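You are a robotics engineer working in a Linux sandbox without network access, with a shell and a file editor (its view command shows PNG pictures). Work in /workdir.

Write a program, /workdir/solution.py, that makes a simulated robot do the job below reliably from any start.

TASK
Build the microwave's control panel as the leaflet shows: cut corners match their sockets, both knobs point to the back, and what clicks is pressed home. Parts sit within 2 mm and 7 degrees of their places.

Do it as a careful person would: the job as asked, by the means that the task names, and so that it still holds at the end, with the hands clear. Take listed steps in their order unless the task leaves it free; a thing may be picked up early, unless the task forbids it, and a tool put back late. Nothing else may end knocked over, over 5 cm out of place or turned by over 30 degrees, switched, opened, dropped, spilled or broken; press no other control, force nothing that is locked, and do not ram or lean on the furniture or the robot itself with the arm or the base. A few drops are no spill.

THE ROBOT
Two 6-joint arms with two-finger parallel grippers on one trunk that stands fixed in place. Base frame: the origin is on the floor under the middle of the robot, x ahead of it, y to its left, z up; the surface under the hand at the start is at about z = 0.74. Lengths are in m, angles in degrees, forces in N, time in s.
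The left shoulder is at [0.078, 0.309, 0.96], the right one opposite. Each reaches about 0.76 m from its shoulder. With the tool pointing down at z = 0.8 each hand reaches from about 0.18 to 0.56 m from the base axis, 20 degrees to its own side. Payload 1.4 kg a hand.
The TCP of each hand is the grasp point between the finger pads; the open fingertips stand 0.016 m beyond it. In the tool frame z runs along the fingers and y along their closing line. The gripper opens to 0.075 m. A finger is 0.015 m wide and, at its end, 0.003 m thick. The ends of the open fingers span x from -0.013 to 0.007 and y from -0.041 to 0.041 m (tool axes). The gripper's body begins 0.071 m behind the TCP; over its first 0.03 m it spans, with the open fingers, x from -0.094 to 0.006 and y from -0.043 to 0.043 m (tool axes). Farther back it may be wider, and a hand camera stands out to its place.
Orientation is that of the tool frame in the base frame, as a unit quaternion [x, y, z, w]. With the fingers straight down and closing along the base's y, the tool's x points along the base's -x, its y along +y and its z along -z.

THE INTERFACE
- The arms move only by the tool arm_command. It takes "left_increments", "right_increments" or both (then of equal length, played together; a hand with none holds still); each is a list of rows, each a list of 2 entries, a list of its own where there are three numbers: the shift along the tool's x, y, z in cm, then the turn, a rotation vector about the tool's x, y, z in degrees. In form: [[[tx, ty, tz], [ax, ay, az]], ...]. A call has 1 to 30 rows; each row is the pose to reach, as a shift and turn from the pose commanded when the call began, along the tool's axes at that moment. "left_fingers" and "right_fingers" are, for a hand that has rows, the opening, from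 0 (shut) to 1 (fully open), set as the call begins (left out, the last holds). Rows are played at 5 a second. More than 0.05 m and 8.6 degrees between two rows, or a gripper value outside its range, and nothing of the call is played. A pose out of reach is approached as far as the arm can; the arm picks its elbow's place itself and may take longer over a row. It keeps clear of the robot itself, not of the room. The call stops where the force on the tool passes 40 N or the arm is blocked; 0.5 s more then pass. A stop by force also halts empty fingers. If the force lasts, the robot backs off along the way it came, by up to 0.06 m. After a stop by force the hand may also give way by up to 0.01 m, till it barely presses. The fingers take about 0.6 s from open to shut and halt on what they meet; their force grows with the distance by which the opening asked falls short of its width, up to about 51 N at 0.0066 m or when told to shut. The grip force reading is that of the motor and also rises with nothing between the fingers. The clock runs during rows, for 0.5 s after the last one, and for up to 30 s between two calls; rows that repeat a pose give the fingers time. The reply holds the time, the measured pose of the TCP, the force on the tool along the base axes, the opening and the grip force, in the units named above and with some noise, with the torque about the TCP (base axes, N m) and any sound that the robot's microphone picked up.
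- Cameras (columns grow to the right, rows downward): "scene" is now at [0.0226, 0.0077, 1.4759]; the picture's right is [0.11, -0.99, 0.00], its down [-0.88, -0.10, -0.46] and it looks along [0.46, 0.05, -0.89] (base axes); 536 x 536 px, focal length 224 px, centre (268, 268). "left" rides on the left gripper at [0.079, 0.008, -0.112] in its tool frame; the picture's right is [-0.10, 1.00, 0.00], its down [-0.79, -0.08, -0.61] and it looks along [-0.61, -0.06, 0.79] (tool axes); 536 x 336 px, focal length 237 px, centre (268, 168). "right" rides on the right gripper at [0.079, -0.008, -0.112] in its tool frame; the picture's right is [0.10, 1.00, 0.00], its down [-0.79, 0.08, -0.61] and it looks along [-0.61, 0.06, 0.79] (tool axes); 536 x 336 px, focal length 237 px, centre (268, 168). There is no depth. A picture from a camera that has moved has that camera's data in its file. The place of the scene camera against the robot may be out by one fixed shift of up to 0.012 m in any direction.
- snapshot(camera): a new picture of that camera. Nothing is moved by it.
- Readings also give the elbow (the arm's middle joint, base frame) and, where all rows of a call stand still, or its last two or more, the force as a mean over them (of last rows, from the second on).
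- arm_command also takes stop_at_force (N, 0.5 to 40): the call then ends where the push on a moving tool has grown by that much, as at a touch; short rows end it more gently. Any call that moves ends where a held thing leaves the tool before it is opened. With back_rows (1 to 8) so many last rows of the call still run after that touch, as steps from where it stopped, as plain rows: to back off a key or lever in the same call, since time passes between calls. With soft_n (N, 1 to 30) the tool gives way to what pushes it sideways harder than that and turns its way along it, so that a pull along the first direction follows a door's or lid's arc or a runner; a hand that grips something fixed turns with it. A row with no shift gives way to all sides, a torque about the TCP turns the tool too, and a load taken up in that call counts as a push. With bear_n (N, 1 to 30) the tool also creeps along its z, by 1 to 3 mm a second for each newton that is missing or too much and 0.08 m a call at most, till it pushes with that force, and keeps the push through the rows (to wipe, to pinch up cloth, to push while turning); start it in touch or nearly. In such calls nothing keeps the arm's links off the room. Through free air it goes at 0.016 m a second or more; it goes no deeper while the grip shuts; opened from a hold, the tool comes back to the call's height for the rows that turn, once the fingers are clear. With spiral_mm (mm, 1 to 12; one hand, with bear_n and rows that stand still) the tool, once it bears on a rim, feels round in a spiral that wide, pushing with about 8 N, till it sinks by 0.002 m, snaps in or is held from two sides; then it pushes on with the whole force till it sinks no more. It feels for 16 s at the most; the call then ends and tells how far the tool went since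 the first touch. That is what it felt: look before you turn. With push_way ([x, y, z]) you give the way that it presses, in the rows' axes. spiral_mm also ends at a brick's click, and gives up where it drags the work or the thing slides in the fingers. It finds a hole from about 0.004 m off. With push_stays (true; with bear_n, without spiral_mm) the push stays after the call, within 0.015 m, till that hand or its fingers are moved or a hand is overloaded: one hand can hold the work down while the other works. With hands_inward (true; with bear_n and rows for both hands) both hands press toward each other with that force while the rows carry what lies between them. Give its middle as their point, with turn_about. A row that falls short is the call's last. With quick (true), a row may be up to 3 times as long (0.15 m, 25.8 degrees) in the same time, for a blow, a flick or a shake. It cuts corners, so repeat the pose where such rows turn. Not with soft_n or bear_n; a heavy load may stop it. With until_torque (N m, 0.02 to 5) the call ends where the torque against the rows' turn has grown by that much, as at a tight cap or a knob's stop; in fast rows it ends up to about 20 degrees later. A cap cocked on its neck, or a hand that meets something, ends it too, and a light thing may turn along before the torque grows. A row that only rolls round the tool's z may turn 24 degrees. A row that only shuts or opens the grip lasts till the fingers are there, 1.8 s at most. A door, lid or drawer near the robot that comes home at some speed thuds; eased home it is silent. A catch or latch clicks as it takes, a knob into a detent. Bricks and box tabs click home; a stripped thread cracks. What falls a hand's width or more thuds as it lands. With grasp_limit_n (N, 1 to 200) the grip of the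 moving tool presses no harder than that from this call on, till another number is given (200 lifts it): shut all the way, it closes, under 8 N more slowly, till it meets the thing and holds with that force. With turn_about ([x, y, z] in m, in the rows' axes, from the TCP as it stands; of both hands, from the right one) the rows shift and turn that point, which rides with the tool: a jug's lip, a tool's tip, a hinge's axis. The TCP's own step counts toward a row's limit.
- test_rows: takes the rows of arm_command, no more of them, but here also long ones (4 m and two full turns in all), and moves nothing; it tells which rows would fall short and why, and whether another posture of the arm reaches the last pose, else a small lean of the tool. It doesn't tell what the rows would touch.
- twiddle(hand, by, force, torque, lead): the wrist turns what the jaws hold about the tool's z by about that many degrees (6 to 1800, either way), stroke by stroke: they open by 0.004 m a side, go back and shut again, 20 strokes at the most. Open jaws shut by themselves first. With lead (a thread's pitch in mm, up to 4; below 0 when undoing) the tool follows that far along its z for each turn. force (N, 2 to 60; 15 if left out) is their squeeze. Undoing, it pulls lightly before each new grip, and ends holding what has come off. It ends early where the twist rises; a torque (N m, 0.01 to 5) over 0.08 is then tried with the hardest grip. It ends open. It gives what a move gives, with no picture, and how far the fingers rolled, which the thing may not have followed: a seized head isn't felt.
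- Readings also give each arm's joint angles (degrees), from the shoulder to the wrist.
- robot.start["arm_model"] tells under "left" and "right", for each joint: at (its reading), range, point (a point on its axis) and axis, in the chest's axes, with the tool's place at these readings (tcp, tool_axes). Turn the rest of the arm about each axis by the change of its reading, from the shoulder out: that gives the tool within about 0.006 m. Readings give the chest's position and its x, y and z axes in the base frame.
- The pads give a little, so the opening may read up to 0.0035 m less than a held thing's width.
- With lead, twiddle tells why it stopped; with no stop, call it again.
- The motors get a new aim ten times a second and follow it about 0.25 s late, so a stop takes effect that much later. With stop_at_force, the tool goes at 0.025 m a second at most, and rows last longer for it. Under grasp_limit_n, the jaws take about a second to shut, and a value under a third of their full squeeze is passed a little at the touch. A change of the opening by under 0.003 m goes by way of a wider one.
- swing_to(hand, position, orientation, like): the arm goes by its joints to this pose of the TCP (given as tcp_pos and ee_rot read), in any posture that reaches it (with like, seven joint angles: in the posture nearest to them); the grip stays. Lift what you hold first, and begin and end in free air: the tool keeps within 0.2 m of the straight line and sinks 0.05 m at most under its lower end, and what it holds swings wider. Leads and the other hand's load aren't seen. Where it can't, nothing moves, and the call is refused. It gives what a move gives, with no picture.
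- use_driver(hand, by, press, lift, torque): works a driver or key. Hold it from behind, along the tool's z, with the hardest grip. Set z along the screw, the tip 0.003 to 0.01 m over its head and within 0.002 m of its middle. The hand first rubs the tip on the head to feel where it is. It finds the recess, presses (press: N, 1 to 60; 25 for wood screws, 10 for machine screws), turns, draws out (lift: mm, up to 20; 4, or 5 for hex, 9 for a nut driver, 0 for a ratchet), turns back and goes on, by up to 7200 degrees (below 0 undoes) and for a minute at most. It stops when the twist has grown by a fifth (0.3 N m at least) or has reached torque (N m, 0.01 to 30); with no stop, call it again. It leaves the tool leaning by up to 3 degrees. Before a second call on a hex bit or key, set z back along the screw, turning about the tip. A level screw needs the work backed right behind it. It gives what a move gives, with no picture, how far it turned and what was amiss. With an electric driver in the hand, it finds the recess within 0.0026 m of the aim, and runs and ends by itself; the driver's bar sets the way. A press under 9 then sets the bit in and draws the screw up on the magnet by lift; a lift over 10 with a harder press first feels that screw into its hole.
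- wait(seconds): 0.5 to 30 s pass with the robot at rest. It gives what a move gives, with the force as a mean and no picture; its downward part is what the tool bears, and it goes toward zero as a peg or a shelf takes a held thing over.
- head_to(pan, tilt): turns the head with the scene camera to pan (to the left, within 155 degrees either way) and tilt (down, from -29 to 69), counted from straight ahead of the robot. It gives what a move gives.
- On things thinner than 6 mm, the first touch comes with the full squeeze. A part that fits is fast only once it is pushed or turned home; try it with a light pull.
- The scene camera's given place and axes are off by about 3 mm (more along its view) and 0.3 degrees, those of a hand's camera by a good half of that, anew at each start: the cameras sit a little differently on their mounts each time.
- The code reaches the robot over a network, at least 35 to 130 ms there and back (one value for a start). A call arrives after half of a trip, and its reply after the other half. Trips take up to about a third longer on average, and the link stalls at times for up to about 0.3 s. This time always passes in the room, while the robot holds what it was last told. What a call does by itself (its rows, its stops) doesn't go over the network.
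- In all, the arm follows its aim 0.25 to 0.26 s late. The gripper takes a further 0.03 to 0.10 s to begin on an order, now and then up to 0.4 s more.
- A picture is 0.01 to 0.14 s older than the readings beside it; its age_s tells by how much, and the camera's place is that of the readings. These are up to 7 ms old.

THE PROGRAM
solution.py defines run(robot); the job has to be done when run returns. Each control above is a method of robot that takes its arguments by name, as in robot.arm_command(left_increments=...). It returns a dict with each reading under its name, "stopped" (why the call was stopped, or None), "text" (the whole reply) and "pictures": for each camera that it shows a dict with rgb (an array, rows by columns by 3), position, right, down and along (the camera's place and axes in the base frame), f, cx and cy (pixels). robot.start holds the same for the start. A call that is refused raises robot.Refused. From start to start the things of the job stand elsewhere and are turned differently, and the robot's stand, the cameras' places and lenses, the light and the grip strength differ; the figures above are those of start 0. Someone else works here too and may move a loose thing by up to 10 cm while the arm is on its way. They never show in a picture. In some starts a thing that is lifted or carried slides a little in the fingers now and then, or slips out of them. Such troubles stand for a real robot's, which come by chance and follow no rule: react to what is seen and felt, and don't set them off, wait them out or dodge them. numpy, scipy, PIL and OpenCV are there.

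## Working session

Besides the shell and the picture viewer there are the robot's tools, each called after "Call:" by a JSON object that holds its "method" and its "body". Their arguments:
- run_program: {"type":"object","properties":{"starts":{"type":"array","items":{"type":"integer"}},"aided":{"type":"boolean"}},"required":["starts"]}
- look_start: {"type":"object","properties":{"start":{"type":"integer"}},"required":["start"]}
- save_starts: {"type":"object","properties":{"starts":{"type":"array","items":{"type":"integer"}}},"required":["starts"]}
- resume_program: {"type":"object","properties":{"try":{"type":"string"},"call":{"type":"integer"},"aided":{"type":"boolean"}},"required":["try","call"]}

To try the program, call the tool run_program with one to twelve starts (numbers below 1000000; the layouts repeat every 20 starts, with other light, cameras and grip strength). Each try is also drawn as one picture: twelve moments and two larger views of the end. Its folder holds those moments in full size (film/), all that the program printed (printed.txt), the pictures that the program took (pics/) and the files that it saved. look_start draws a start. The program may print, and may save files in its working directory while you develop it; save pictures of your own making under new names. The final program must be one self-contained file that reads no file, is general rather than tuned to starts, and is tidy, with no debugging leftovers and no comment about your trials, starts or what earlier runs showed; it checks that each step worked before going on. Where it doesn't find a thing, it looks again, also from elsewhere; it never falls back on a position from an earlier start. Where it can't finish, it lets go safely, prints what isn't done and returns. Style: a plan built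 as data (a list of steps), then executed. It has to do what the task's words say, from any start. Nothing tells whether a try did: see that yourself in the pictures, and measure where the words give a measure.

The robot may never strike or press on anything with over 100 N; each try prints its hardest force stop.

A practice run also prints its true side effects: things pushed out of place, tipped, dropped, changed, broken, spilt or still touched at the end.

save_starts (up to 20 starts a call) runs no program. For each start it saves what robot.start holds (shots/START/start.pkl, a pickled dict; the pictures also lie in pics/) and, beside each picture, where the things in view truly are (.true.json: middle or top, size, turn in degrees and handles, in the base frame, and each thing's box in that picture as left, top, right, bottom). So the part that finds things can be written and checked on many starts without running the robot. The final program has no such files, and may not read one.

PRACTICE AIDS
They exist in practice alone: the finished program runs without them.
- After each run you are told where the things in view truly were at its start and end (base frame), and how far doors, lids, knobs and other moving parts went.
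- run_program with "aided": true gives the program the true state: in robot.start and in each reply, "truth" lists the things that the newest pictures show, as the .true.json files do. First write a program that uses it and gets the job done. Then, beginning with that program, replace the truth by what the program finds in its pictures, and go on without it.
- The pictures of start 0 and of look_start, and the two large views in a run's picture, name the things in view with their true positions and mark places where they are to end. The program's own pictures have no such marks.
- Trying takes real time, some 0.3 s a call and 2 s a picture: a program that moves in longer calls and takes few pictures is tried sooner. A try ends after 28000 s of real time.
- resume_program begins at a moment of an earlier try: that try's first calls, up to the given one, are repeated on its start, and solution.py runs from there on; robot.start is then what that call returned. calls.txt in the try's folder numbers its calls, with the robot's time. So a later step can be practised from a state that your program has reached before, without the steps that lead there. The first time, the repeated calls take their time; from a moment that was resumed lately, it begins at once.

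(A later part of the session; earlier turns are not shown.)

```bash
cd /workdir && cat src/h_planning.py src/i_routes.py src/j_handling.py
```

```text
# ---------------------------------------------------------------- planning moves

CELL, GRID_CORNER, GRID_SIZE = 1.0, np.array([0.0, -800.0]), (900, 1600)


class Terrain:
    """The height of what stands on the table, each thing widened by a margin."""

    def __init__(self, board, placed, margin=4.0):
        self.heights = np.zeros(GRID_SIZE, 'f4')
        fixed = [] if board is None else [(shape, board) for shape in (BOARD, CLIPS, BOLT_TABS)]
        solids = [apply(T, np.vstack(solid[:2])) for shape, T in [*fixed, *placed] for solid in shape.solids]
        for corners in sorted(solids, key=lambda corners: corners[:, 2].max()):
            outline = (corners[:, None, :2] + disc(2 * margin, corners=8)).reshape(-1, 2)
            cells = np.round((outline - GRID_CORNER)[:, ::-1] / CELL * 8).astype('i4')
            cv2.fillConvexPoly(self.heights, cv2.convexHull(cells), float(corners[:, 2].max()), shift=3)

    def under(self, points):
        cells = np.round((points[..., :2] - GRID_CORNER) / CELL).astype(int).clip(0, np.array(GRID_SIZE) - 1)
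        return self.heights[cells[..., 0], cells[..., 1]]

    def clearance(self, T, points, table=0.0):
        """How far the points of a body at these poses stay above the things, or above the bare table taken at that height."""
        world = apply(T, points)
        heights = self.under(world)
        return (world[..., 2] - np.where(heights > 0, heights, table)).min(-1)


def lattice(*axes):
    return np.stack(np.meshgrid(*axes), -1).reshape(-1, 3).astype(float)


CAMERA_POINTS = [(x, y, z) for x, z in ((74, -106), (88, -103), (102, -121), (84, -137)) for y in (-20, 0, 20)]
HAND_POINTS = np.vstack([CAMERA_POINTS, lattice([10, 30, 50], [-8, 8], [-108]),
                         lattice([-100, -70, -40, -15, 8], [-46, -23, 0, 23, 46], [-64]), lattice([-75, -12], [-30, 30], [-150, -220])])
FINGER_POINTS = np.array([(x, y, z) for z, back, front, thick in ((16, -7, 5, 3.3), (8, -12, 5.5, 4.3), (0, -17, 6, 5.3), (-14, -26, 7, 7),
                          (-26, -41, 7, 12), (-38, -56, 7, 17), (-52, -73, 7, 22))
                          for x in (back, (back + front) / 2, front) for y in (0, thick)], float)
PAD = np.array([(x, 0, z) for z in range(16, 0, -1) for x in np.linspace(-7 - 0.62 * (16 - z), 4.6, 12)])


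def finger_points(opening):
    half = FINGER_POINTS + [0, opening / 2, 0]
    return np.vstack([half, half * [1, -1, 1]])


def hand_points(opening):
    return np.vstack([HAND_POINTS, finger_points(opening)])


def foot_points(kind):
    width, depth = kind.size[:2]
    return lattice(np.linspace(-width / 2, width / 2, int(width / 11) + 2), np.linspace(-depth / 2, depth / 2, int(depth / 11) + 2), [0])


def travel(arm, goal, terrain, opening=None, headroom=26.0):
    """Goes to a pose by the joints, bowed out where the hand would come near the trunk and raised where it or its load would come near something."""
    if arm.leeway(goal) < -4:
        raise Trouble(f'the {arm.side} arm does not reach there')
    ends = np.array([arm.joints, arm.joints_at(goal)])
    count = int(np.abs(ends[1] - ends[0]).max()) + 2
    points = hand_points(arm.opening) if opening is None else np.vstack([hand_points(arm.opening), hand_points(opening)])
    if arm.held is not None:
        points = np.vstack([points, apply(arm.in_hand, foot_points(arm.held.kind))])
    points = (points[:, None] + [(0, 0, 0), (7, 7, 0), (-7, -7, 0), (7, -7, 0), (-7, 7, 0)]).reshape(-1, 3)
    for bow in (0, 8, 16, 28):
        path = np.linspace(*ends, count) + np.outer(np.sin(np.linspace(0, np.pi, count)), [0, 0.6, -1, 0.4, 0, 0]) * bow
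        path = np.vstack([lifted(path, lift_over(terrain, arm, path, points, headroom)), ends[1]])
        roomy = arm.room(path).min() > min(15, arm.room(ends).min() - 3)
        if (roomy or bow == 28) and arm.allows(path[np.linspace(0, count, 13).astype(int)[1:]]):
            return arm.follow(path, opening)
    raise Trouble(f'the {arm.side} arm has no clear way there')


def lift_over(terrain, arm, path, points, headroom):
    """How far to raise the hand along a path so that its points clear the terrain by the headroom, and by half of it near the ends."""
    along = np.r_[0, np.cumsum(np.linalg.norm(np.diff(apply(arm.pose_at(path), points[::20]), axis=0), axis=2).max(1))]
    wanted = np.minimum(headroom, 13 + 0.5 * np.minimum(along, along[-1] - along))
    lift = np.zeros(len(path))
    for _ in range(3):
        lift += np.maximum(0, wanted - terrain.clearance(arm.pose_at(lifted(path, lift)), points))
        lift = (lift - 0.4 * np.maximum(0, np.abs(along - along[:, None]) - 25)).max(1).clip(0, 160)
    return lift


def lifted(joints, height):
    """The joint angles with the hand raised by about that height from the shoulder, keeping its direction."""
    reach = UPPER_ARM * np.sin(np.radians(joints[:, 1])) + FOREARM * np.sin(np.radians(joints[:, 1] + joints[:, 2] - FOREARM_BEND))
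    angle = np.degrees(height / np.maximum(reach, 150))
    joints = joints + np.outer(angle, [0, -1, 0, 1, 0, 0])
    joints[:, 3] = np.minimum(joints[:, 3], JOINT_HIGH[3] - 5)
    return joints


# ---------------------------------------------------------------- choosing grips and places to change grip

PITCHES, FAR_PITCHES = (-20, -6, 8, 16, 23, 30, 37, 43, 48, 53), (43, 48, 52, 55, 57, 59)
SPOTS = lattice(np.arange(250, 680, 40), np.arange(-440, 441, 40), [0])
HOP, HOVER = 1.0, 45.0


def grasp(grip, pitch):
    """The tool pose, in the part's frame, with the pads about the grip's point and the fingertips at their height."""
    R = pointing(grip.heading, pitch)
    pad = PAD @ R.T
    lowest = pad[:, 2].min()
    middle = pad[pad[:, 2] < lowest + 6].mean(0)
    middle += grip.short * turn(2, grip.heading)[:, 0]
    return frame([grip.x - middle[0], -middle[1], grip.tip - lowest], R)


def far_grips(kind):
    """Grips that gain reach by taking a part near its edge and high up."""
    return [replace(grip, tip=tip, seats=False, short=short)
            for grip, neighbour in zip(kind.grips, kind.grips[1:] + kind.grips[:1]) if kind not in (FUSE, FASCIA)
            for short in (grip.width * np.array([0.15, 0.27]) if kind.round else [neighbour.width / 2 - 5])
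            for tip in (grip.tip, kind.top - 5.5)]


def strain(arm, T, opening, terrain):
    """What it costs to have the hand at these poses; infinite where it is out of reach or would touch something."""
    cost = np.full(len(T), np.inf)
    index = np.flatnonzero(arm.leeway(T) > 3)
    T = T[index]
    leeway = np.minimum(arm.leeway(T), arm.leeway(raised(T, 30)) + 3)
    body = terrain.clearance(T, HAND_POINTS)
    pitch = np.degrees(np.arcsin(-T[:, 2, 0]))
    room = np.minimum(arm.room(arm.joints_at(T)), arm.room(arm.joints_at(raised(T, HOVER))))
    cramped = np.maximum(0, 230 - apart(T @ frame(-WRIST_TO_TCP), arm.root)) / 100 + np.maximum(0, 1.2 - room / 25)
    clear = (leeway > 3) & (body > 3) & (room > 3) & (terrain.clearance(T, finger_points(opening), -4) > 0)
    cost[index[clear]] = (((pitch - 19) / 42) ** 2 + np.maximum(0, 1 - leeway / 18) + np.maximum(0, 1 - body / 20) + cramped)[clear]
    return cost


@dataclass(eq=False)
class Hold:
    """A way to hold a part: the arm, the tool's pose in the part's frame, the grip and the cost of going on from there."""
    arm: Arm
    tool: np.ndarray
    grip: Grip
    onward: float = np.inf

    def likeness(self, other):
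        return (other.arm is self.arm and other.grip == self.grip) * (0.4 + 0.4 * (abs(other.tool[2, 0] - self.tool[2, 0]) < 0.07))


class Ground:
    """The table as it is for one part: what else stands there, and the spots where the part could be set down."""

    def __init__(self, bench, kind, others):
        self.kind = kind
        self.table, self.sockets, self.room = (Terrain(bench.board, others, margin) for margin in (3.0, 0.5, 16.0))

    def free_spots(self):
        spots = frame(SPOTS[:, None], yaw=np.arange(0, self.kind.period, 30)).reshape(-1, 4, 4)
        feet = apply(spots, foot_points(self.kind))
        return spots[((self.room.under(feet) == 0) & (feet[..., 0] > 215) & (feet[..., 0] < 710) & (np.abs(feet[..., 1]) < 520)).all(1)]

    def staging(self, hold, spots):
        return strain(hold.arm, spots @ hold.tool, min(hold.grip.width + 0.9 * hold.grip.room, FULL_OPENING), self.table)

    def hidden(self, pose, camera):
        """Whether something stands between the camera and the part."""
        line = np.linspace(apply(pose, [0, 0, 0.7 * min(self.kind.size[2], 22)]), camera[:3, 3], 40)
        return (line[:, 2] < self.sockets.under(line)).any()

    def rests(self, hold, origin, spots=None, onward=0.0):
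        """The best spots to set the held part down: cost, pose and that it is no seat."""
        spots = self.free_spots() if spots is None else spots
        costs = self.staging(hold, spots) + onward + apart(spots, origin) / 1000
        return [(costs[i], spots[i], False) for i in np.argsort(costs)[:12] if np.isfinite(costs[i])]


class Routes(Ground):
    """The cheapest ways to bring a part to one of its seats, setting it down on the table to change grip where that helps.

    With no seats given, any free spot is the goal.
    """

    def __init__(self, bench, kind, others, seats=np.empty((0, 4, 4))):
        super().__init__(bench, kind, others)
        self.arms, self.seats, self.spots, self.from_spot = bench.arms, seats, None, None
        self.holds = [Hold(arm, grasp(grip, pitch), grip) for arm in bench.arms for grip in kind.grips for pitch in PITCHES]
        for hold in self.holds:
            hold.onward = self.seating(hold).min(initial=np.inf)

    def seating(self, hold):
        """The cost of each seat with this hold. The fuse is let go on top of its clips."""
        tools = raised(self.seats, 6 * (self.kind is FUSE)) @ hold.tool
        room, price = (11, 3.0) if self.kind in KEYS else (7, 0.0 if self.kind is FUSE else 1.4)
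        tight = self.table.clearance(tools, finger_points(hold.grip.width + room)) < 0
        return 1.5 * strain(hold.arm, tools, hold.grip.width + 2.5, self.sockets) + price * tight + (0 if hold.grip.seats else np.inf)

    def widen(self):
        """Adds the ways that lead over the table."""
        if self.spots is not None:
            return
        self.spots = self.free_spots()
        costs = np.array([self.staging(hold, self.spots) for hold in self.holds])
        onward = np.array([hold.onward for hold in self.holds])
        for _ in range(4):
            self.from_spot = HOP + (costs + onward[:, None]).min(0, initial=np.inf if len(self.seats) else 0)
            onward = np.minimum(onward, (costs + self.from_spot).min(1, initial=np.inf))
        for hold, cost in zip(self.holds, onward):
            hold.onward = cost

    def far_holds(self):
        holds = [Hold(arm, grasp(grip, pitch), grip) for arm in self.arms for grip in far_grips(self.kind) for pitch in FAR_PITCHES]
        for hold in holds:
            hold.onward = (self.staging(hold, self.spots) + self.from_spot).min(initial=np.inf) + 0.3
            hold.onward += 2 / (self.kind.top - hold.grip.tip) + hold.grip.short / 30
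        return holds

    def picks(self, thing):
        """Ways to take the part up, the best first: cost, hold and opening. Rarer ways are weighed only where the plain ones are poor."""
        found = self.takes(thing, self.holds)
        if not found or found[0][0] > HOP + 0.3:
            self.widen()
            found = self.takes(thing, self.holds)
        if not found or found[0][0] > HOP + 2.2:
            found = self.takes(thing, self.holds + self.far_holds())
        return found

    def takes(self, thing, holds):
        """Prices these holds at a few openings. Fingers set askew turn the part as they shut."""
        found, pose, kind = [], thing.pose, self.kind
        for hold in (hold for hold in holds if np.isfinite(hold.onward)):
            skews = [0, -10, 10] if hold.grip.short else [0] if kind in (FUSE, FASCIA) or kind.round else [0, -10, 10, -20, 20, -32, 32]
            for skew in skews:
                tool, askew = frame(yaw=skew) @ hold.tool, 0 if kind.round else abs(skew)
                for room, price in ((1, 0), (0.7, 0.3), (0.45, 0.8)) if hold.arm.leeway(pose @ tool) > 3 else ():
                    opening = min(hold.grip.width + room * hold.grip.room + 0.3 * askew, FULL_OPENING)
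                    cost = strain(hold.arm, (pose @ tool)[None], opening, self.table)[0] + price + (askew / 9) ** 1.3
                    cost += 0.7 * self.hidden(pose, pose @ tool @ hold.arm.given_mount) + sum(map(hold.likeness, thing.tried))
                    found.append((cost + hold.onward, Hold(hold.arm, tool, hold.grip), opening))
        return sorted((entry for entry in found if np.isfinite(entry[0])), key=lambda entry: entry[0])

    def puts(self, hold, origin):
        """Where to take the held part, the best first: cost, pose and whether that is a seat."""
        found = [(cost, pose, True) for cost, pose in zip(self.seating(hold), self.seats) if np.isfinite(cost)]
        if not found or min(entry[0] for entry in found) > HOP + 0.6:
            self.widen()
            found += self.rests(hold, origin, self.spots, self.from_spot)
        return sorted(found, key=lambda entry: entry[0])


# ---------------------------------------------------------------- looking about

CALIBRATION_VIEWS = ((0, -10, 15, 230, 33), (30, -45, 10, 200, 30), (60, 25, 22, 190, 40), (80, 0, 0, 200, 22), (10, -15, 38, 180, 58),
                     (-10, -85, 22, 180, 45), (70, 0, 5, 290, 42), (90, 50, 20, 170, 42))
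SURVEY_VIEWS = ((45, 5, 95, 70, 0, 0), (15, 40, 70, 60, 0, 90), (5, 20, 110, 40, -30, 90), (-25, 40, 70, 50, 0, 90), (-35, 10, 120, 50, -30, 90),
                (-50, 0, 100, 75, 0, 0), (-35, 30, 90, 80, 0, -30), (-15, 40, 80, 60, 30, -90), (-25, 40, 70, 50, -30, -60),
                (-15, 40, 70, 50, -30, -60), (-5, 40, 70, 40, -30, -30), (0, 10, 85, 80, 0, 0))


def placed(things):
    return [(thing.kind.shape, thing.pose) for thing in things]


def terrain_of(bench, margin=4.0):
    held = [arm.held for arm in bench.arms]
    return Terrain(bench.board, placed(thing for thing in bench.things if thing not in held), margin)


def park(bench, arm):
    home = np.array([48 * arm.outward, 0, 100, 65, 0, 0.0])
    if np.abs(arm.joints - home).max() > 6:
        travel(arm, arm.pose_at(home), terrain_of(bench), headroom=50)


def make_way(bench, arm):
    for other in bench.arms:
        if other is not arm:
            park(bench, other)


def viewpoint(arm, target, heading, pitch, distance, lean):
    """The tool pose whose camera sees the target from that distance, on a line that leans so far from the vertical."""
    R = pointing(heading, pitch)
    eye = target + distance * (turn(2, heading) @ turn(1, -lean))[:, 2]
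    return frame(eye - R @ arm.mount[:3, 3], R)


def learn_arm(bench, arm, stray):
    """Looks for the board, if it isn't known yet, and then at it from many sides; stray shifts the search along x."""
    s = arm.outward
    for y, heading in ((30, -10), (-60, -25), (120, 0)):
        if bench.board is None:
            with suppress(Trouble):
                travel(arm, viewpoint(arm, np.array([520 + stray, s * y, 0]), s * heading, 15, 290, 32), terrain_of(bench))
                bench.look(arm)
    for y, heading, pitch, distance, lean in CALIBRATION_VIEWS if bench.board is not None else ():
        poses = (viewpoint(arm, apply(bench.board, [-s * y, 0, 0]), s * heading, pitch + more, distance, min(lean + more, 60))
                 for more in range(0, 30, 5))
        pose = next((pose for pose in poses if arm.leeway(pose) > 8), None)
        if pose is not None:
            with suppress(Trouble):
                travel(arm, pose, terrain_of(bench), headroom=70)
                bench.look(arm)
    park(bench, arm)


def take_bearings(bench):
    """Finds the board and calibrates both arms on it."""
    for arm in bench.arms:
        found = bench.find_mount(arm)
        park(bench, arm)
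        if not found:
            bench.find_mount(arm)
    for stray in (0, -40, 40):
        for arm in bench.arms:
            if len(arm.sightings) < 5:
                learn_arm(bench, arm, stray)
    if any(len(arm.sightings) < 5 for arm in bench.arms):
        raise Trouble('the board is not to be seen')
    bench.board_sigmas = (0.01, 0.01, 0.001)


def look_around(bench, stray=0.0, wanted=lambda: False):
    """Surveys the whole table, or until something that is wanted shows; stray varies the views by some degrees."""
    for arm in bench.arms:
        make_way(bench, arm)
        for joints in SURVEY_VIEWS:
            joints = (joints + bench.rng.uniform(-stray, stray, 6) * [1, 0, 0, 0.3, 0.5, 2]) * arm.outward ** np.array([1, 0, 0, 0, 1, 1])
            with suppress(Trouble):
                travel(arm, arm.pose_at(joints), terrain_of(bench), FULL_OPENING, headroom=70)
                bench.survey(bench.look(arm))
            if wanted():
                return


def views_of(bench, spot, distance, swings):
    """Yields views of a spot from that distance, swung round it by these angles, with the arm that gets there best."""
    arm = min(bench.arms, key=lambda arm: apart(arm.root, spot) + 0.5 * apart(arm.pose, spot))
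    make_way(bench, arm)
    toward = np.degrees(np.arctan2(*(spot - arm.root)[1::-1, 3]))
    terrain = terrain_of(bench)
    for swing in swings:
        poses = (viewpoint(arm, spot[:3, 3], toward + swing, pitch, distance, pitch + 18) for pitch in (15, 25, 35, 0, 45, -15))
        pose = next((pose for pose in poses if arm.leeway(pose) > 5 and terrain.clearance(pose, hand_points(FULL_OPENING)) > 15
                     and reachable(arm, pose, 0)), None)
        if pose is not None:
            travel(arm, pose, terrain, FULL_OPENING, headroom=40)
            yield bench.look(arm, learn=False)


# ---------------------------------------------------------------- taking up and setting down

SLIDES = np.vstack([lattice([0], [0, 4, 8], [-18, -8, 8, 18]), lattice([0], [-3, 0, 3, 6, 9, 12], [0]), lattice([-2.5, 2.5], [0], [0])])


def spread(*sigmas):
    return np.diag(np.array(sigmas, float) ** 2)


def along_sight(eye, pose, sigma):
    """The covariance of a shift of the pose along the line of sight."""
    ray = np.r_[unit(apply(inv(pose), eye)), 0, 0, 0]
    return sigma ** 2 * np.outer(ray, ray)


def sight_shift(camera, pose, height):
    """The shift along the line of sight that raises a part by that height."""
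    sight = pose[:3, 3] - camera[:3, 3]
    return sight * height / sight[2]


def refine(view, camera, kind, pose, doubt, blockers=(), blur=0.6):
    """Updates a part's pose of that covariance from a picture taken at that camera pose; its size there may be off by blur pixels.

    The fit's support is not a number where too little of the part shows.
    """
    T = inv(camera) @ pose
    size_bias = along_sight(camera[:3, 3], pose, blur * T[2, 3] ** 2 / (view.focus * kind.size[:2].mean()))
    prior = np.linalg.inv(doubt)
    fit = fit_edges(view, kind.shape, T, prior, blockers, bias=size_bias + spread(0.05, 0.05, 0.05, 0.5, 0.5, 0.1))
    if kind in KNOBS:
        fit.pose = by_pointer(view, kind, fit.pose, 24)
    return Fit(camera @ fit.pose, prior + fit.information, fit.support if fit.count > 30 else np.nan, fit.count, fit.evidence)


def nearest_turn(kind, pose, like):
    """The same placing of a symmetric part, turned to be closest to another."""
    angle = yaw_of(like) - yaw_of(pose)
    return pose @ frame(yaw=angle - wrap(angle, kind.period))


def reachable(arm, T, height):
    path = np.vstack([np.linspace(arm.joints, arm.joints_at(raised(T, height + 60)), 5)[1:], arm.joints_at(raised(T, np.array([height, 0]))),
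                      arm.joints_at(frame([-8, 0, -6]) @ T)])
    return arm.allows(path)


def rise(arm, height):
    """Lifts the hand straight up, or as nearly so as the arm reaches."""
    T = raised(arm.pose, height)
    if arm.leeway(T) > 0:
        arm.glide(T, learn=False)
    else:
        arm.follow(lifted(arm.joints[None], np.array([height])), pace=0.6, learn=False)
    if height > 20:
        arm.realign()


def inspect(bench, arm, thing):
    """Looks at a loose part from close by, and returns the view if it lies as known."""
    kind, view = thing.kind, bench.look(arm)
    if thing.askew:
        fit = refine(view, view.pose, kind, thing.pose, spread(1.5, 1.5, 1.5, 4, 4, 4), bench.around(view, thing))
    else:
        fit = recognise(view, kind, thing.pose, bench.around(view, thing))
    pose, support = nearest_turn(kind, fit.pose, thing.pose), fit.support
    note('  inspect', pose[:3, 3], yaw_of(pose), support, truth_at(pose, 25))  #D
    if not support > 0.6:
        bench.forget(thing, thing.pose)
        bench.survey(view)
        raise Trouble(f'the {kind.name} is not where it was')
    before, thing.pose, thing.score, thing.distance = thing.pose, pose, support, 200
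    if abs(gap(before, pose)[5]) > 12:
        raise Trouble(f'the {kind.name} lies another way round')
    return view


def pick(bench, thing, choices):
    """Takes a part up in the first of these ways that the robot allows, and returns the hold as it turned out."""
    kind = thing.kind
    for cost, hold, opening in choices[:30]:
        make_way(bench, hold.arm)
        if reachable(hold.arm, thing.pose @ hold.tool, HOVER):
            break
        thing.tried += (hold,)
    else:
        raise Trouble(f'no hand can take the {kind.name}')
    arm = hold.arm
    note('PICK', kind.name, thing.pose[:2, 3], yaw_of(thing.pose), arm.side, 'cost', cost, 'width', hold.grip.width, 'opening', opening, 'pitch', np.degrees(np.arcsin(-hold.tool[2, 0])), 'heading', wrap(yaw_of(thing.pose @ hold.tool) - 180))  #D
    travel(arm, raised(thing.pose @ hold.tool, HOVER), terrain_of(bench), opening)
    view = inspect(bench, arm, thing)
    thing.tried += (hold,)
    doubt = along_sight(view.pose[:3, 3], thing.pose, 1.0 if view.anchored else 2.0) + spread(0.5, 0.5, 0.3, 0.6, 0.6, 2)
    pose = view.to_arm @ thing.pose

    def tool():
        return (pose if thing.askew else level(pose, pose[2, 3])) @ hold.tool

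    def follow_up(motion):
        view = bench.look(arm, anchor=False)
        fit = refine(view, view.pose, kind, pose, doubt + motion, bench.around(view, thing))
        note('  track', gap(pose, fit.pose), fit.support, 'z', fit.pose[2, 3], 'tool', gap(fit.pose @ hold.tool, arm.pose))  #D
        if fit.support < 0.4:
            raise Trouble(f'lost sight of the {kind.name}')
        return fit.pose, fit.doubt

    arm.settle(raised(tool(), 14), 2.5, 4)
    pose, doubt = follow_up(spread(0.5, 0.5, 0.3, 0.1, 0.1, 0.3))
    for _ in range(3):
        arm.settle(tool(), 1.8, 1.1)
        pose, doubt = follow_up(spread(0.4, 0.4, 0.25, 0.1, 0.1, 0.3))
        miss = arm.pose[:3, 3] - (pose @ hold.tool)[:3, 3]
        if np.hypot(*miss[:2]) < 2.5 and abs(miss[2]) < 1.5:
            break
    if miss[2] > 4:
        raise Trouble(f'the fingers do not get down beside the {kind.name}')
    if hold.grip.width < 10:
        arm.work([(2, raised(tool(), -2), 0 * UP), (2, raised(tool(), -2), -UP)], PAD[0])
        note('NOTE table', apply(arm.pose, PAD)[:, 2].min() - pose[2, 3])  #D
        pose = frame(0.8 * sight_shift(arm.pose @ arm.mount, pose, np.clip(apply(arm.pose, PAD)[:, 2].min() - pose[2, 3], -3, 2))) @ pose
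    arm.grip(0)
    note('  gripped', arm.opening, arm.reply[f'{arm.side}_grasp_force'])  #D
    if abs(arm.opening + 1.3 - hold.grip.width) > 3.5:
        raise Trouble(f'the fingers missed the {kind.name}')
    arm.held, arm.in_hand = thing, pinched(kind, hold.grip, inv(arm.pose) @ pose)
    arm.hand_doubt = in_pads(arm, np.eye(4), 0.8, 0.3, 0.8, 0.4, 1.0, 0.4) + doubt * np.outer(*2 * [[1, 1, 1, 0, 0, 0]])
    arm.hand_doubt[5, 5] += 25 * kind.round
    arm.hand_doubt[2, 2] -= 0.55
    thing.askew = False
    check_hold(bench, arm, bench.look(arm, anchor=False), 0.6)
    rise(arm, 25)
    check_hold(bench, arm, bench.look(arm, anchor=False), 0.6)
    return Hold(arm, inv(arm.in_hand), hold.grip)


def pinched(kind, grip, in_hand):
    """Where shutting fingers leave a part: midway between the pads, with the sides that they meet flat against them."""
    centre = frame([grip.x, 0, grip.tip + 3])
    T = in_hand @ centre
    across = T[1, :3] * [1, 1, 0]
    across = T[:3, :3] @ unit(across if kind.round else np.round(across))
    axis = np.cross(across, [0, 1, 0])
    return frame(T[:3, 3] * [1, 0, 1], rot(unit(axis) * np.degrees(np.arcsin(np.linalg.norm(axis)))) @ T[:3, :3]) @ inv(centre)


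def in_pads(arm, axes, *sigmas):
    """The covariance of the held part's pose for these spreads of a shift and turn between the pads, along axes of the tool."""
    across = carry_over(inv(arm.in_hand) @ frame([0, 0, 11]) @ axes)
    return across @ spread(*sigmas) @ across.T


def check_hold(bench, arm, view, blur=2.5):
    """Measures anew how the part sits in the hand; it may have slid down, or turned about the line between the pads."""
    kind, blockers = arm.held.kind, bench.around(view, arm.held)
    if arm.opening < EMPTY:
        raise Trouble(f'the {kind.name} slipped out')
    plumb = frame(R=turn(1, np.degrees(np.arctan2(-arm.pose[2, 0], -arm.pose[2, 2]))))
    doubt = arm.hand_doubt + in_pads(arm, plumb, 0.12, 0.08, 0.5, 0.05, 0.6, 0.05) + spread(0, 0, 0, 0, 0, kind.round)
    best = refine(view, arm.mount, kind, arm.in_hand, doubt, blockers, blur)
    if best.support < 0.78 and kind is not FUSE:
        doubt, pads = doubt + in_pads(arm, plumb, 0.7, 0.1, 2, 0.1, 3, 0.1), frame([0, 0, 11]) @ plumb

        def plausibility(fit):
            aside, _, drop, _, swing, _ = gap(inv(fit.pose) @ pads, inv(arm.in_hand) @ pads)
            return fit.evidence - 0.012 * abs(swing) - 0.04 * abs(aside) - 0.03 * max(0, drop - 8) - 0.01 * max(0, -drop)

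        others = [refine(view, arm.mount, kind, pads @ nudge([aside, 0, drop, 0, swing, 0]) @ inv(pads) @ arm.in_hand, doubt, blockers)
                  for aside, drop, swing in SLIDES]
        others = [fit for fit in others if fit.support > 0 and apply(inv(fit.pose), PAD)[:, 2].min() < kind.top]
        best = max([best, *others], key=lambda fit: plausibility(fit) + 0.05 * (fit is best))
    note('  in hand', gap(arm.in_hand, best.pose), best.support, 'opening', arm.opening)  #D
    if np.abs(gap(arm.in_hand, best.pose) / [1, 1, 1, 3, 3, 3]).max() > 1.6: note('NOTE slid', np.round(gap(arm.in_hand, best.pose)).astype(int).tolist(), best.support)  #D
    if best.support < 0.42:
        raise Shifted(f'the {kind.name} has shifted in the fingers')
    arm.in_hand, arm.hand_doubt = best.pose, best.doubt


def let_go(bench, hold, pose):
    """Opens the fingers halfway to whatever stands beside them and rises straight up, leaving the part at that pose."""
    arm, terrain = hold.arm, terrain_of(bench, margin=0.3)
    tool = raised(pose @ inv(arm.in_hand), 2)
    free = next((more for more in range(2, 28) if terrain.clearance(tool, finger_points(hold.grip.width + more), -9) < 0), 28)
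    if arm.load.any():
        arm.relax()
    arm.held.pose, arm.held = pose, None
    arm.grip(min(hold.grip.width + np.clip(free / 2, 4, 0.7 * hold.grip.room), FULL_OPENING))
    rise(arm, 32)


def put(bench, hold, spot):
    """Sets the held part down on the table, even if it no longer shows how it sits in the hand."""
    arm = hold.arm
    note('PUT', spot[:2, 3], yaw_of(spot))  #D
    travel(arm, raised(spot, 20) @ inv(arm.in_hand), terrain_of(bench))
    view = bench.look(arm)
    with suppress(Shifted):
        check_hold(bench, arm, view)
    down = view.to_arm @ spot @ inv(arm.in_hand)
    arm.work([(3, raised(down, 4), 0 * UP), (3, raised(down, -2), 0 * UP), (3, raised(down, -2), -2 * UP)], foot_of(hold))
    note('  down', gap(view.to_arm @ spot, arm.pose @ arm.in_hand))  #D
    let_go(bench, hold, level(inv(view.to_arm) @ arm.pose @ arm.in_hand))


def foot_of(hold):
    """The point of the held part's foot that lies under the fingers, in the tool's frame."""
    return apply(hold.arm.in_hand, [hold.grip.x, 0, 0])
```

```bash
cd /workdir && cat src/l_job.py src/m_run.py dev/dbg.py dev/x_full.py
```

```text
# ---------------------------------------------------------------- the job

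PLAN = [
    Step(FUSE, -18, 5.1, 9.8, onto_clips, press=(0, 0, 6)),
    Step(BUZZER, 50, 0, RIM, into_socket, press=(0, 0, 13)),
    Step(RELAY, -74, 0, RIM, into_socket, press=(0, 0, 16.5)),
    Step(DISPLAY, -114, 0, RIM, into_socket, press=(0, 0, 17)),
    Step(TIMER, 14, 0, RIM, into_socket),
    Step(SELECTOR, -44, 0, RIM, into_socket),
    Step(SWITCH, 74, 0, RIM, into_socket, press=(0, 0, 15.5)),
    Step(SWITCH, 98, 0, RIM, into_socket, press=(0, 0, 15.5)),
    Step(PLUNGER, 126, 0, RIM, into_socket),
    Step(START_KEY, 98, 9, 13.4, over_peg, plug=(12, 20)),
    Step(STOP_KEY, 74, 9, 13.4, over_peg, plug=(12, 20)),
    Step(FASCIA, 0, 7.5, 18, onto_posts, press=(-15, 0, 16)),
    Step(BEZEL, -114, 20.4, 23.5, into_socket, press=(0, 0, 3.4), plug=(42.8, 18.3)),
    Step(SMALL_KNOB, -44, 24.5, 34, over_peg, press=(0, 0, 17), plug=(6, 6)),
    Step(LARGE_KNOB, 14, 24.5, 34, over_peg, press=(0, 0, 17), plug=(6, 6)),
]
COVER = [step.kind for step in PLAN].index(FASCIA)


def look_at(bench, spot, wanted):
    """Surveys a spot on the table from close by and from several sides, until something that is wanted shows."""
    for view in views_of(bench, level(spot), 260, (0, 45, -45)):
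        bench.survey(view)
        if wanted():
            return


def find(bench, kind):
    """The likeliest loose part of that kind; if none is known, it is looked for where it was last, among surplus sightings, and everywhere."""
    def candidates():
        return [thing for thing in bench.loose() if thing.kind is kind]

    if kind in bench.missed:
        spot = bench.missed.pop(kind)
        if not any(apart(thing.pose, spot) < 120 and thing.score > 0.6 for thing in candidates()):
            look_at(bench, spot, lambda: any(apart(thing.pose, spot) < 120 for thing in candidates()))
    for thing in sorted(bench.loose(), key=worth):
        if not candidates() and sum(other.kind is thing.kind for other in bench.loose()) > bench.lacks(thing.kind):
            thing.score = min(thing.score, 0.3)
            look_at(bench, thing.pose, candidates)
    if not candidates():
        look_around(bench, 10, candidates)
    if not candidates():
        raise Trouble(f'the {kind.name} is nowhere to be seen')
    return max(candidates(), key=worth)


def others_than(bench, thing):
    return placed(other for other in bench.things if other is not thing)


def first_reachable(hold, choices):
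    for _, pose, is_seat in choices:
        if reachable(hold.arm, pose @ hold.tool, 25):
            return pose, is_seat
    raise Trouble('the hand can take its part nowhere')


def clear_the_way(bench, thing, seats):
    """Moves aside the loose part that stands most in the way of the hand."""
    movable = [other for other in bench.loose() if other is not thing and other.kind.grips and apart(other.pose, thing.pose) < 280]
    ways = Routes(bench, thing.kind, placed(other for other in bench.things if other not in (thing, *movable)), seats).picks(thing)
    if not ways or not movable:
        raise Trouble(f'no hand can take the {thing.kind.name}')
    _, hold, opening = ways[0]
    blocker = min(movable, key=lambda other: Terrain(None, placed([other])).clearance(thing.pose @ hold.tool, hand_points(opening))
                  + apart(other.pose, thing.pose) / 1000)
    routes = Routes(bench, blocker.kind, others_than(bench, blocker) + [(ELBOW_ROOM, level(thing.pose @ hold.tool))])
    hold = pick(bench, blocker, routes.picks(blocker))
    put(bench, hold, first_reachable(hold, routes.puts(hold, blocker.pose))[0])


def bring(bench, step, thing):
    """Takes a part to its seat, changing grip on the table as often as needed."""
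    seats = step.seats(bench.board)
    for _ in range(6):
        routes = Routes(bench, step.kind, others_than(bench, thing), seats)
        choices = routes.picks(thing)
        if not choices:
            clear_the_way(bench, thing, seats)
            continue
        hold = pick(bench, thing, choices)
        pose, is_seat = first_reachable(hold, routes.puts(hold, thing.pose))
        if is_seat:
            return seat(bench, hold, step, pose)
        put(bench, hold, pose)
    raise Trouble(f'the {step.kind.name} comes no nearer to its seat')


def set_down(bench, arm):
    """Puts a held part on the nearest free spot of the table."""
    kind, here = arm.held.kind, arm.pose @ arm.in_hand
    hold = Hold(arm, inv(arm.in_hand), min(kind.grips, key=lambda grip: abs(grip.width - arm.opening)))
    put(bench, hold, first_reachable(hold, Ground(bench, kind, others_than(bench, arm.held)).rests(hold, here))[0])


def free_hand(bench, arm):
    if arm.held is not None and arm.opening > EMPTY:
        arm.relax()
        rise(arm, 25)
        set_down(bench, arm)
    elif arm.held is not None:
        bench.forget(arm.held, arm.pose @ arm.in_hand)
        arm.held = None
    if terrain_of(bench).clearance(arm.pose, hand_points(arm.opening)) < 15:
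        arm.grip(min(arm.opening + 6, FULL_OPENING))
        rise(arm, 35)
    arm.realign()


def recover(bench):
    """Gets the hands empty and clear after trouble, and tells whether they are empty."""
    for arm in bench.arms:
        for _ in range(4):
            try:
                free_hand(bench, arm)
                break
            except Trouble as trouble:
                print(f'While freeing the {arm.side} hand: {trouble}.')
                note('TROUBLE', 'in recovery:', trouble)  #D
    return all(arm.held is None for arm in bench.arms)


def fitted_in(bench, step):
    return next((thing for thing in bench.things if thing.fitted and thing.kind is step.kind
                 and apart(thing.pose, step.seats(bench.board)[0]) < 5), None)


def sits_right(step, thing, pose, support):
    miss = np.abs(gap(thing.pose, pose))
    if thing.kind is FUSE:
        return support > 0.55 and miss[0] < 2.5
    return support > 0.55 and np.hypot(*miss[:2]) < 1.8 and miss[2] < 2.6 and np.hypot(*miss[3:5]) < 5.5 and miss[5] < 6.5


def examine(bench, step, thing):
    """How far a part in its seat is off. If a look from several sides bears out that it sits wrong, it counts as loose again."""
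    arm = min(bench.arms, key=lambda arm: apart(arm.pose, thing.pose))
    views = [bench.look(arm, learn=False)] if apart(arm.pose, thing.pose) < 45 else []
    pose, support = how_it_sits(bench, views, step, thing) if views else (thing.pose, 0.0)
    if not sits_right(step, thing, pose, support):
        views = list(views_of(bench, raised(thing.pose, 12), 185, (-40, 40)))
        pose, support = how_it_sits(bench, views, step, thing)
    if not sits_right(step, thing, pose, support):
        thing.fitted, thing.askew, thing.pose = False, True, pose
        if support < 0.55:
            bench.forget(thing, pose)
        raise Trouble(f'the {thing.kind.name} does not sit right')
    return gap(thing.pose, pose)


def unlatched(bench):
    """How many of the fitted parts that click are not clicked home."""
    return sum(step.press is not None and fitted_in(bench, step) is not None for step in PLAN) - clicks(bench) - len(bench.silent)


def latch_fuse(bench, step, fuse):
    """Presses the fuse in once it is seen to lie between the end stops. If nothing ever clicks, the clips are empty."""
    for _ in range(3):
        examine(bench, step, fuse)
        for _ in range(3):
            centre_fuse(bench, fuse)
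            if abs(examine(bench, step, fuse)[1]) < 0.7:
                break
        poke(bench, fuse, step.press)
        if unlatched(bench) <= 0 and abs(examine(bench, step, fuse)[1]) < 1.5:
            return
    if unlatched(bench) > 0:
        bench.forget(fuse, fuse.pose)
    raise Trouble('the fuse does not go home')


def make_fast(bench, step):
    """Checks a part that has been let go and presses it till it clicks, and after it any neighbour that was heard to come out."""
    thing = fitted_in(bench, step)
    if thing.kind is FUSE:
        latch_fuse(bench, step, thing)
    elif step.press is None or thing.kind in KNOBS:
        examine(bench, step, thing)
    covered = fitted_in(bench, PLAN[COVER]) is not None
    for other in sorted(PLAN[COVER:] if covered else PLAN, key=lambda other: abs(other.x - step.x)):
        if unlatched(bench) > 0 and other.press is not None and fitted_in(bench, other) is not None:
            examine(bench, other, fitted_in(bench, other))
            poke(bench, fitted_in(bench, other), other.press)
    if unlatched(bench) > 0:
        note('NOTE UNLATCHED')  #D
        bench.silent += [step.kind] * unlatched(bench)


def review(bench, steps):
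    """Goes over the parts that merely rest in their seats, as the hands may have brushed them since."""
    for step in steps:
        if step.press is None or step.kind in KNOBS or fitted_in(bench, step) is None:
            carry_out(bench, step)


def carry_out(bench, step):
    for _ in range(7):
        try:
            if fitted_in(bench, step) is None:
                if step is PLAN[COVER]:
                    review(bench, PLAN[:COVER])
                bring(bench, step, find(bench, step.kind))
            make_fast(bench, step)
            return
        except Trouble as trouble:
            print(f'Taking up the {step.kind.name} again: {trouble}.')
            note('TROUBLE', trouble)  #D
            if not recover(bench):
                break
    raise Trouble(f'the {step.kind.name} could not be fitted')


def withdraw(bench):
    """Empties the hands and takes them clear of the work."""
    recover(bench)
    for arm in bench.arms:
        with suppress(Trouble):
            park(bench, arm)


def run(robot):
    bench = Bench(robot)
    try:
        take_bearings(bench)
        look_around(bench)
        checkpoint(bench)  #D
        for step in PLAN:
            carry_out(bench, step)
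            checkpoint(bench)  #D
        review(bench, PLAN[COVER:])
    except Trouble as trouble:
        print(f'Giving up: {trouble}.')
    withdraw(bench)
    undone = [f'the {step.kind.name} is not fitted' for step in PLAN if fitted_in(bench, step) is None]
    undone += [f'a click is missing after fitting the {kind.name}' for kind in bench.silent]
    print('Not done: ' + '; '.join(undone) + '.' if undone else 'The panel is built.')
import pickle, time, os
np.set_printoptions(precision=2, suppress=True, linewidth=220)
DBG = dict(calls=0, views=0, truth={}, t0=time.time(), last=[])
def fmt(a):
    if isinstance(a, (float, np.floating)): return f'{a:.2f}'
    if isinstance(a, (list, tuple)): return '[' + ' '.join(fmt(x) for x in a) + ']'
    if isinstance(a, np.ndarray): return '[' + ' '.join(f'{x:.2f}' for x in a.ravel()) + ']'
    return str(a)
def note(*a):
    with open('log.txt', 'a') as f: f.write(f"c{DBG['calls']} v{DBG['views']} " + ' '.join(fmt(x) for x in a) + '\n')
def gist(reply):
    return [l for l in reply['text'].split('\n') if l and not l.startswith(('left_', 'right_', 'chest', 'head')) and 'joints allow' not in l and 'stops so far' not in l]
def trace_call(arm, reply):
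    DBG['calls'] += 1
    if DBG['calls'] > DBG.get('budget', 1300): raise RuntimeError('budget')
    odd = gist(reply)[1:]
    if odd: note('TEXT', odd)
def trace_truth(r):
    DBG['calls'] += 1
    DBG['last'] = r.get('truth') or []
    if 'heard' in r['text']: note('SNAPSHOT TEXT', [l for l in r['text'].split('\n') if 'heard' in l])
    for t in DBG['last']: DBG['truth'][(t['name'], tuple(np.round(t['centre'][:2], 2)))] = t
def trace_view(bench, arm, view):
    DBG['views'] += 1
    ok, png = cv2.imencode('.png', view.rgb.astype('u1'))
    pickle.dump(dict(png=png, f=view.focus, pose=view.pose, side=arm.side, mount=arm.mount, opening=arm.opening, board=bench.board, truth=DBG['last'], anchored=view.anchored,
                     held=None if arm.held is None else (arm.held.kind.name, arm.in_hand), things=[(t.kind.name, bench.place_of(t), t.fitted) for t in bench.things]), open(f"v{DBG['views']:03d}.pkl", 'wb'))
def report(bench):
    for t in bench.things: note('THING', t.kind.name, t.pose[:3, 3], yaw_of(t.pose), t.score, t.distance)
    pickle.dump(list(DBG['truth'].values()), open('truth.pk', 'wb'))
    print(len(bench.things), 'things; missing', [k.name for k in KINDS if sum(t.kind is k for t in bench.things) < 1 + (k is SWITCH)], 'cpu', round(time.process_time()), 'real', round(time.time() - DBG['t0']))
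def state_of(bench):
    arms = [{k: v for k, v in a.__dict__.items() if k not in ('robot', 'reply', 'held', 'sounds')} for a in bench.arms]
    return dict(arms=arms, board=bench.board, board_sigmas=bench.board_sigmas, covariance=bench.covariance, things=[(t.kind.name, t.pose, t.score, t.distance, t.fitted) for t in bench.things],
                held=[None if a.held is None else bench.things.index(a.held) for a in bench.arms], calls=DBG['calls'], views=DBG['views'], extra=getattr(bench, 'extra', None))
def checkpoint(bench):
    pickle.dump(state_of(bench), open(f"ck{DBG['calls']:04d}.pk", 'wb')); note('CHECKPOINT')
def restore(bench, path):
    s = pickle.load(open(path, 'rb')); K = {k.name: k for k in KINDS}
    bench.board, bench.board_sigmas, bench.covariance = s['board'], s['board_sigmas'], s['covariance']
    bench.things = [Thing(K[n], *rest) for n, *rest in s['things']]
    for a, d, h in zip(bench.arms, s['arms'], s['held']): a.__dict__.update(d); a.held = None if h is None else bench.things[h]
    DBG['calls'], DBG['views'] = s['calls'], s['views']
    return s

def resumed(robot, path):
    bench = object.__new__(Bench); bench.robot = robot; bench.rng = np.random.default_rng(0); bench.sounds = []; bench.missed = {}; bench.silent = []
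    bench.arms = [object.__new__(Arm) for _ in range(2)]
    for a in bench.arms: a.robot = robot; a.reply = robot.start; a.load = np.zeros(6); a.sounds = bench.sounds
    restore(bench, '/workdir/runs/' + path)
    for a in bench.arms: a.read(robot.start)
    return bench
def trace_move(arm, before, aims, path, moved, learn):
    with open('moves.pk', 'ab') as f: pickle.dump(dict(side=arm.side, before=before, aims=aims, goal=path[-1], q=arm.q, joints=arm.joints, way=arm.way, moved=moved, learn=learn, call=DBG['calls'], held=arm.held is not None), f)
def truth_at(goal, r=14):
    return [(t['name'][-6:], np.array(t['centre']) * 1000, np.array(t['foot_top_z']) * 1000, t['yaw'], t['tilt']) for t in DBG['last'] if apart(frame(np.array(t['centre']) * 1000), goal) < r]
HOOK = None


final_run = run
def shown(*a, real=print):
    note('PRINT', *a)
    if not a[0].startswith(('Taking', 'While')): real(a[0][:90])
def run(robot):
    globals()["print"] = shown
    try:
        final_run(robot)
    except Exception as e:
        import traceback
        note('CRASH', traceback.format_exc())
        print('CRASH ' + repr(e)[:100])
```

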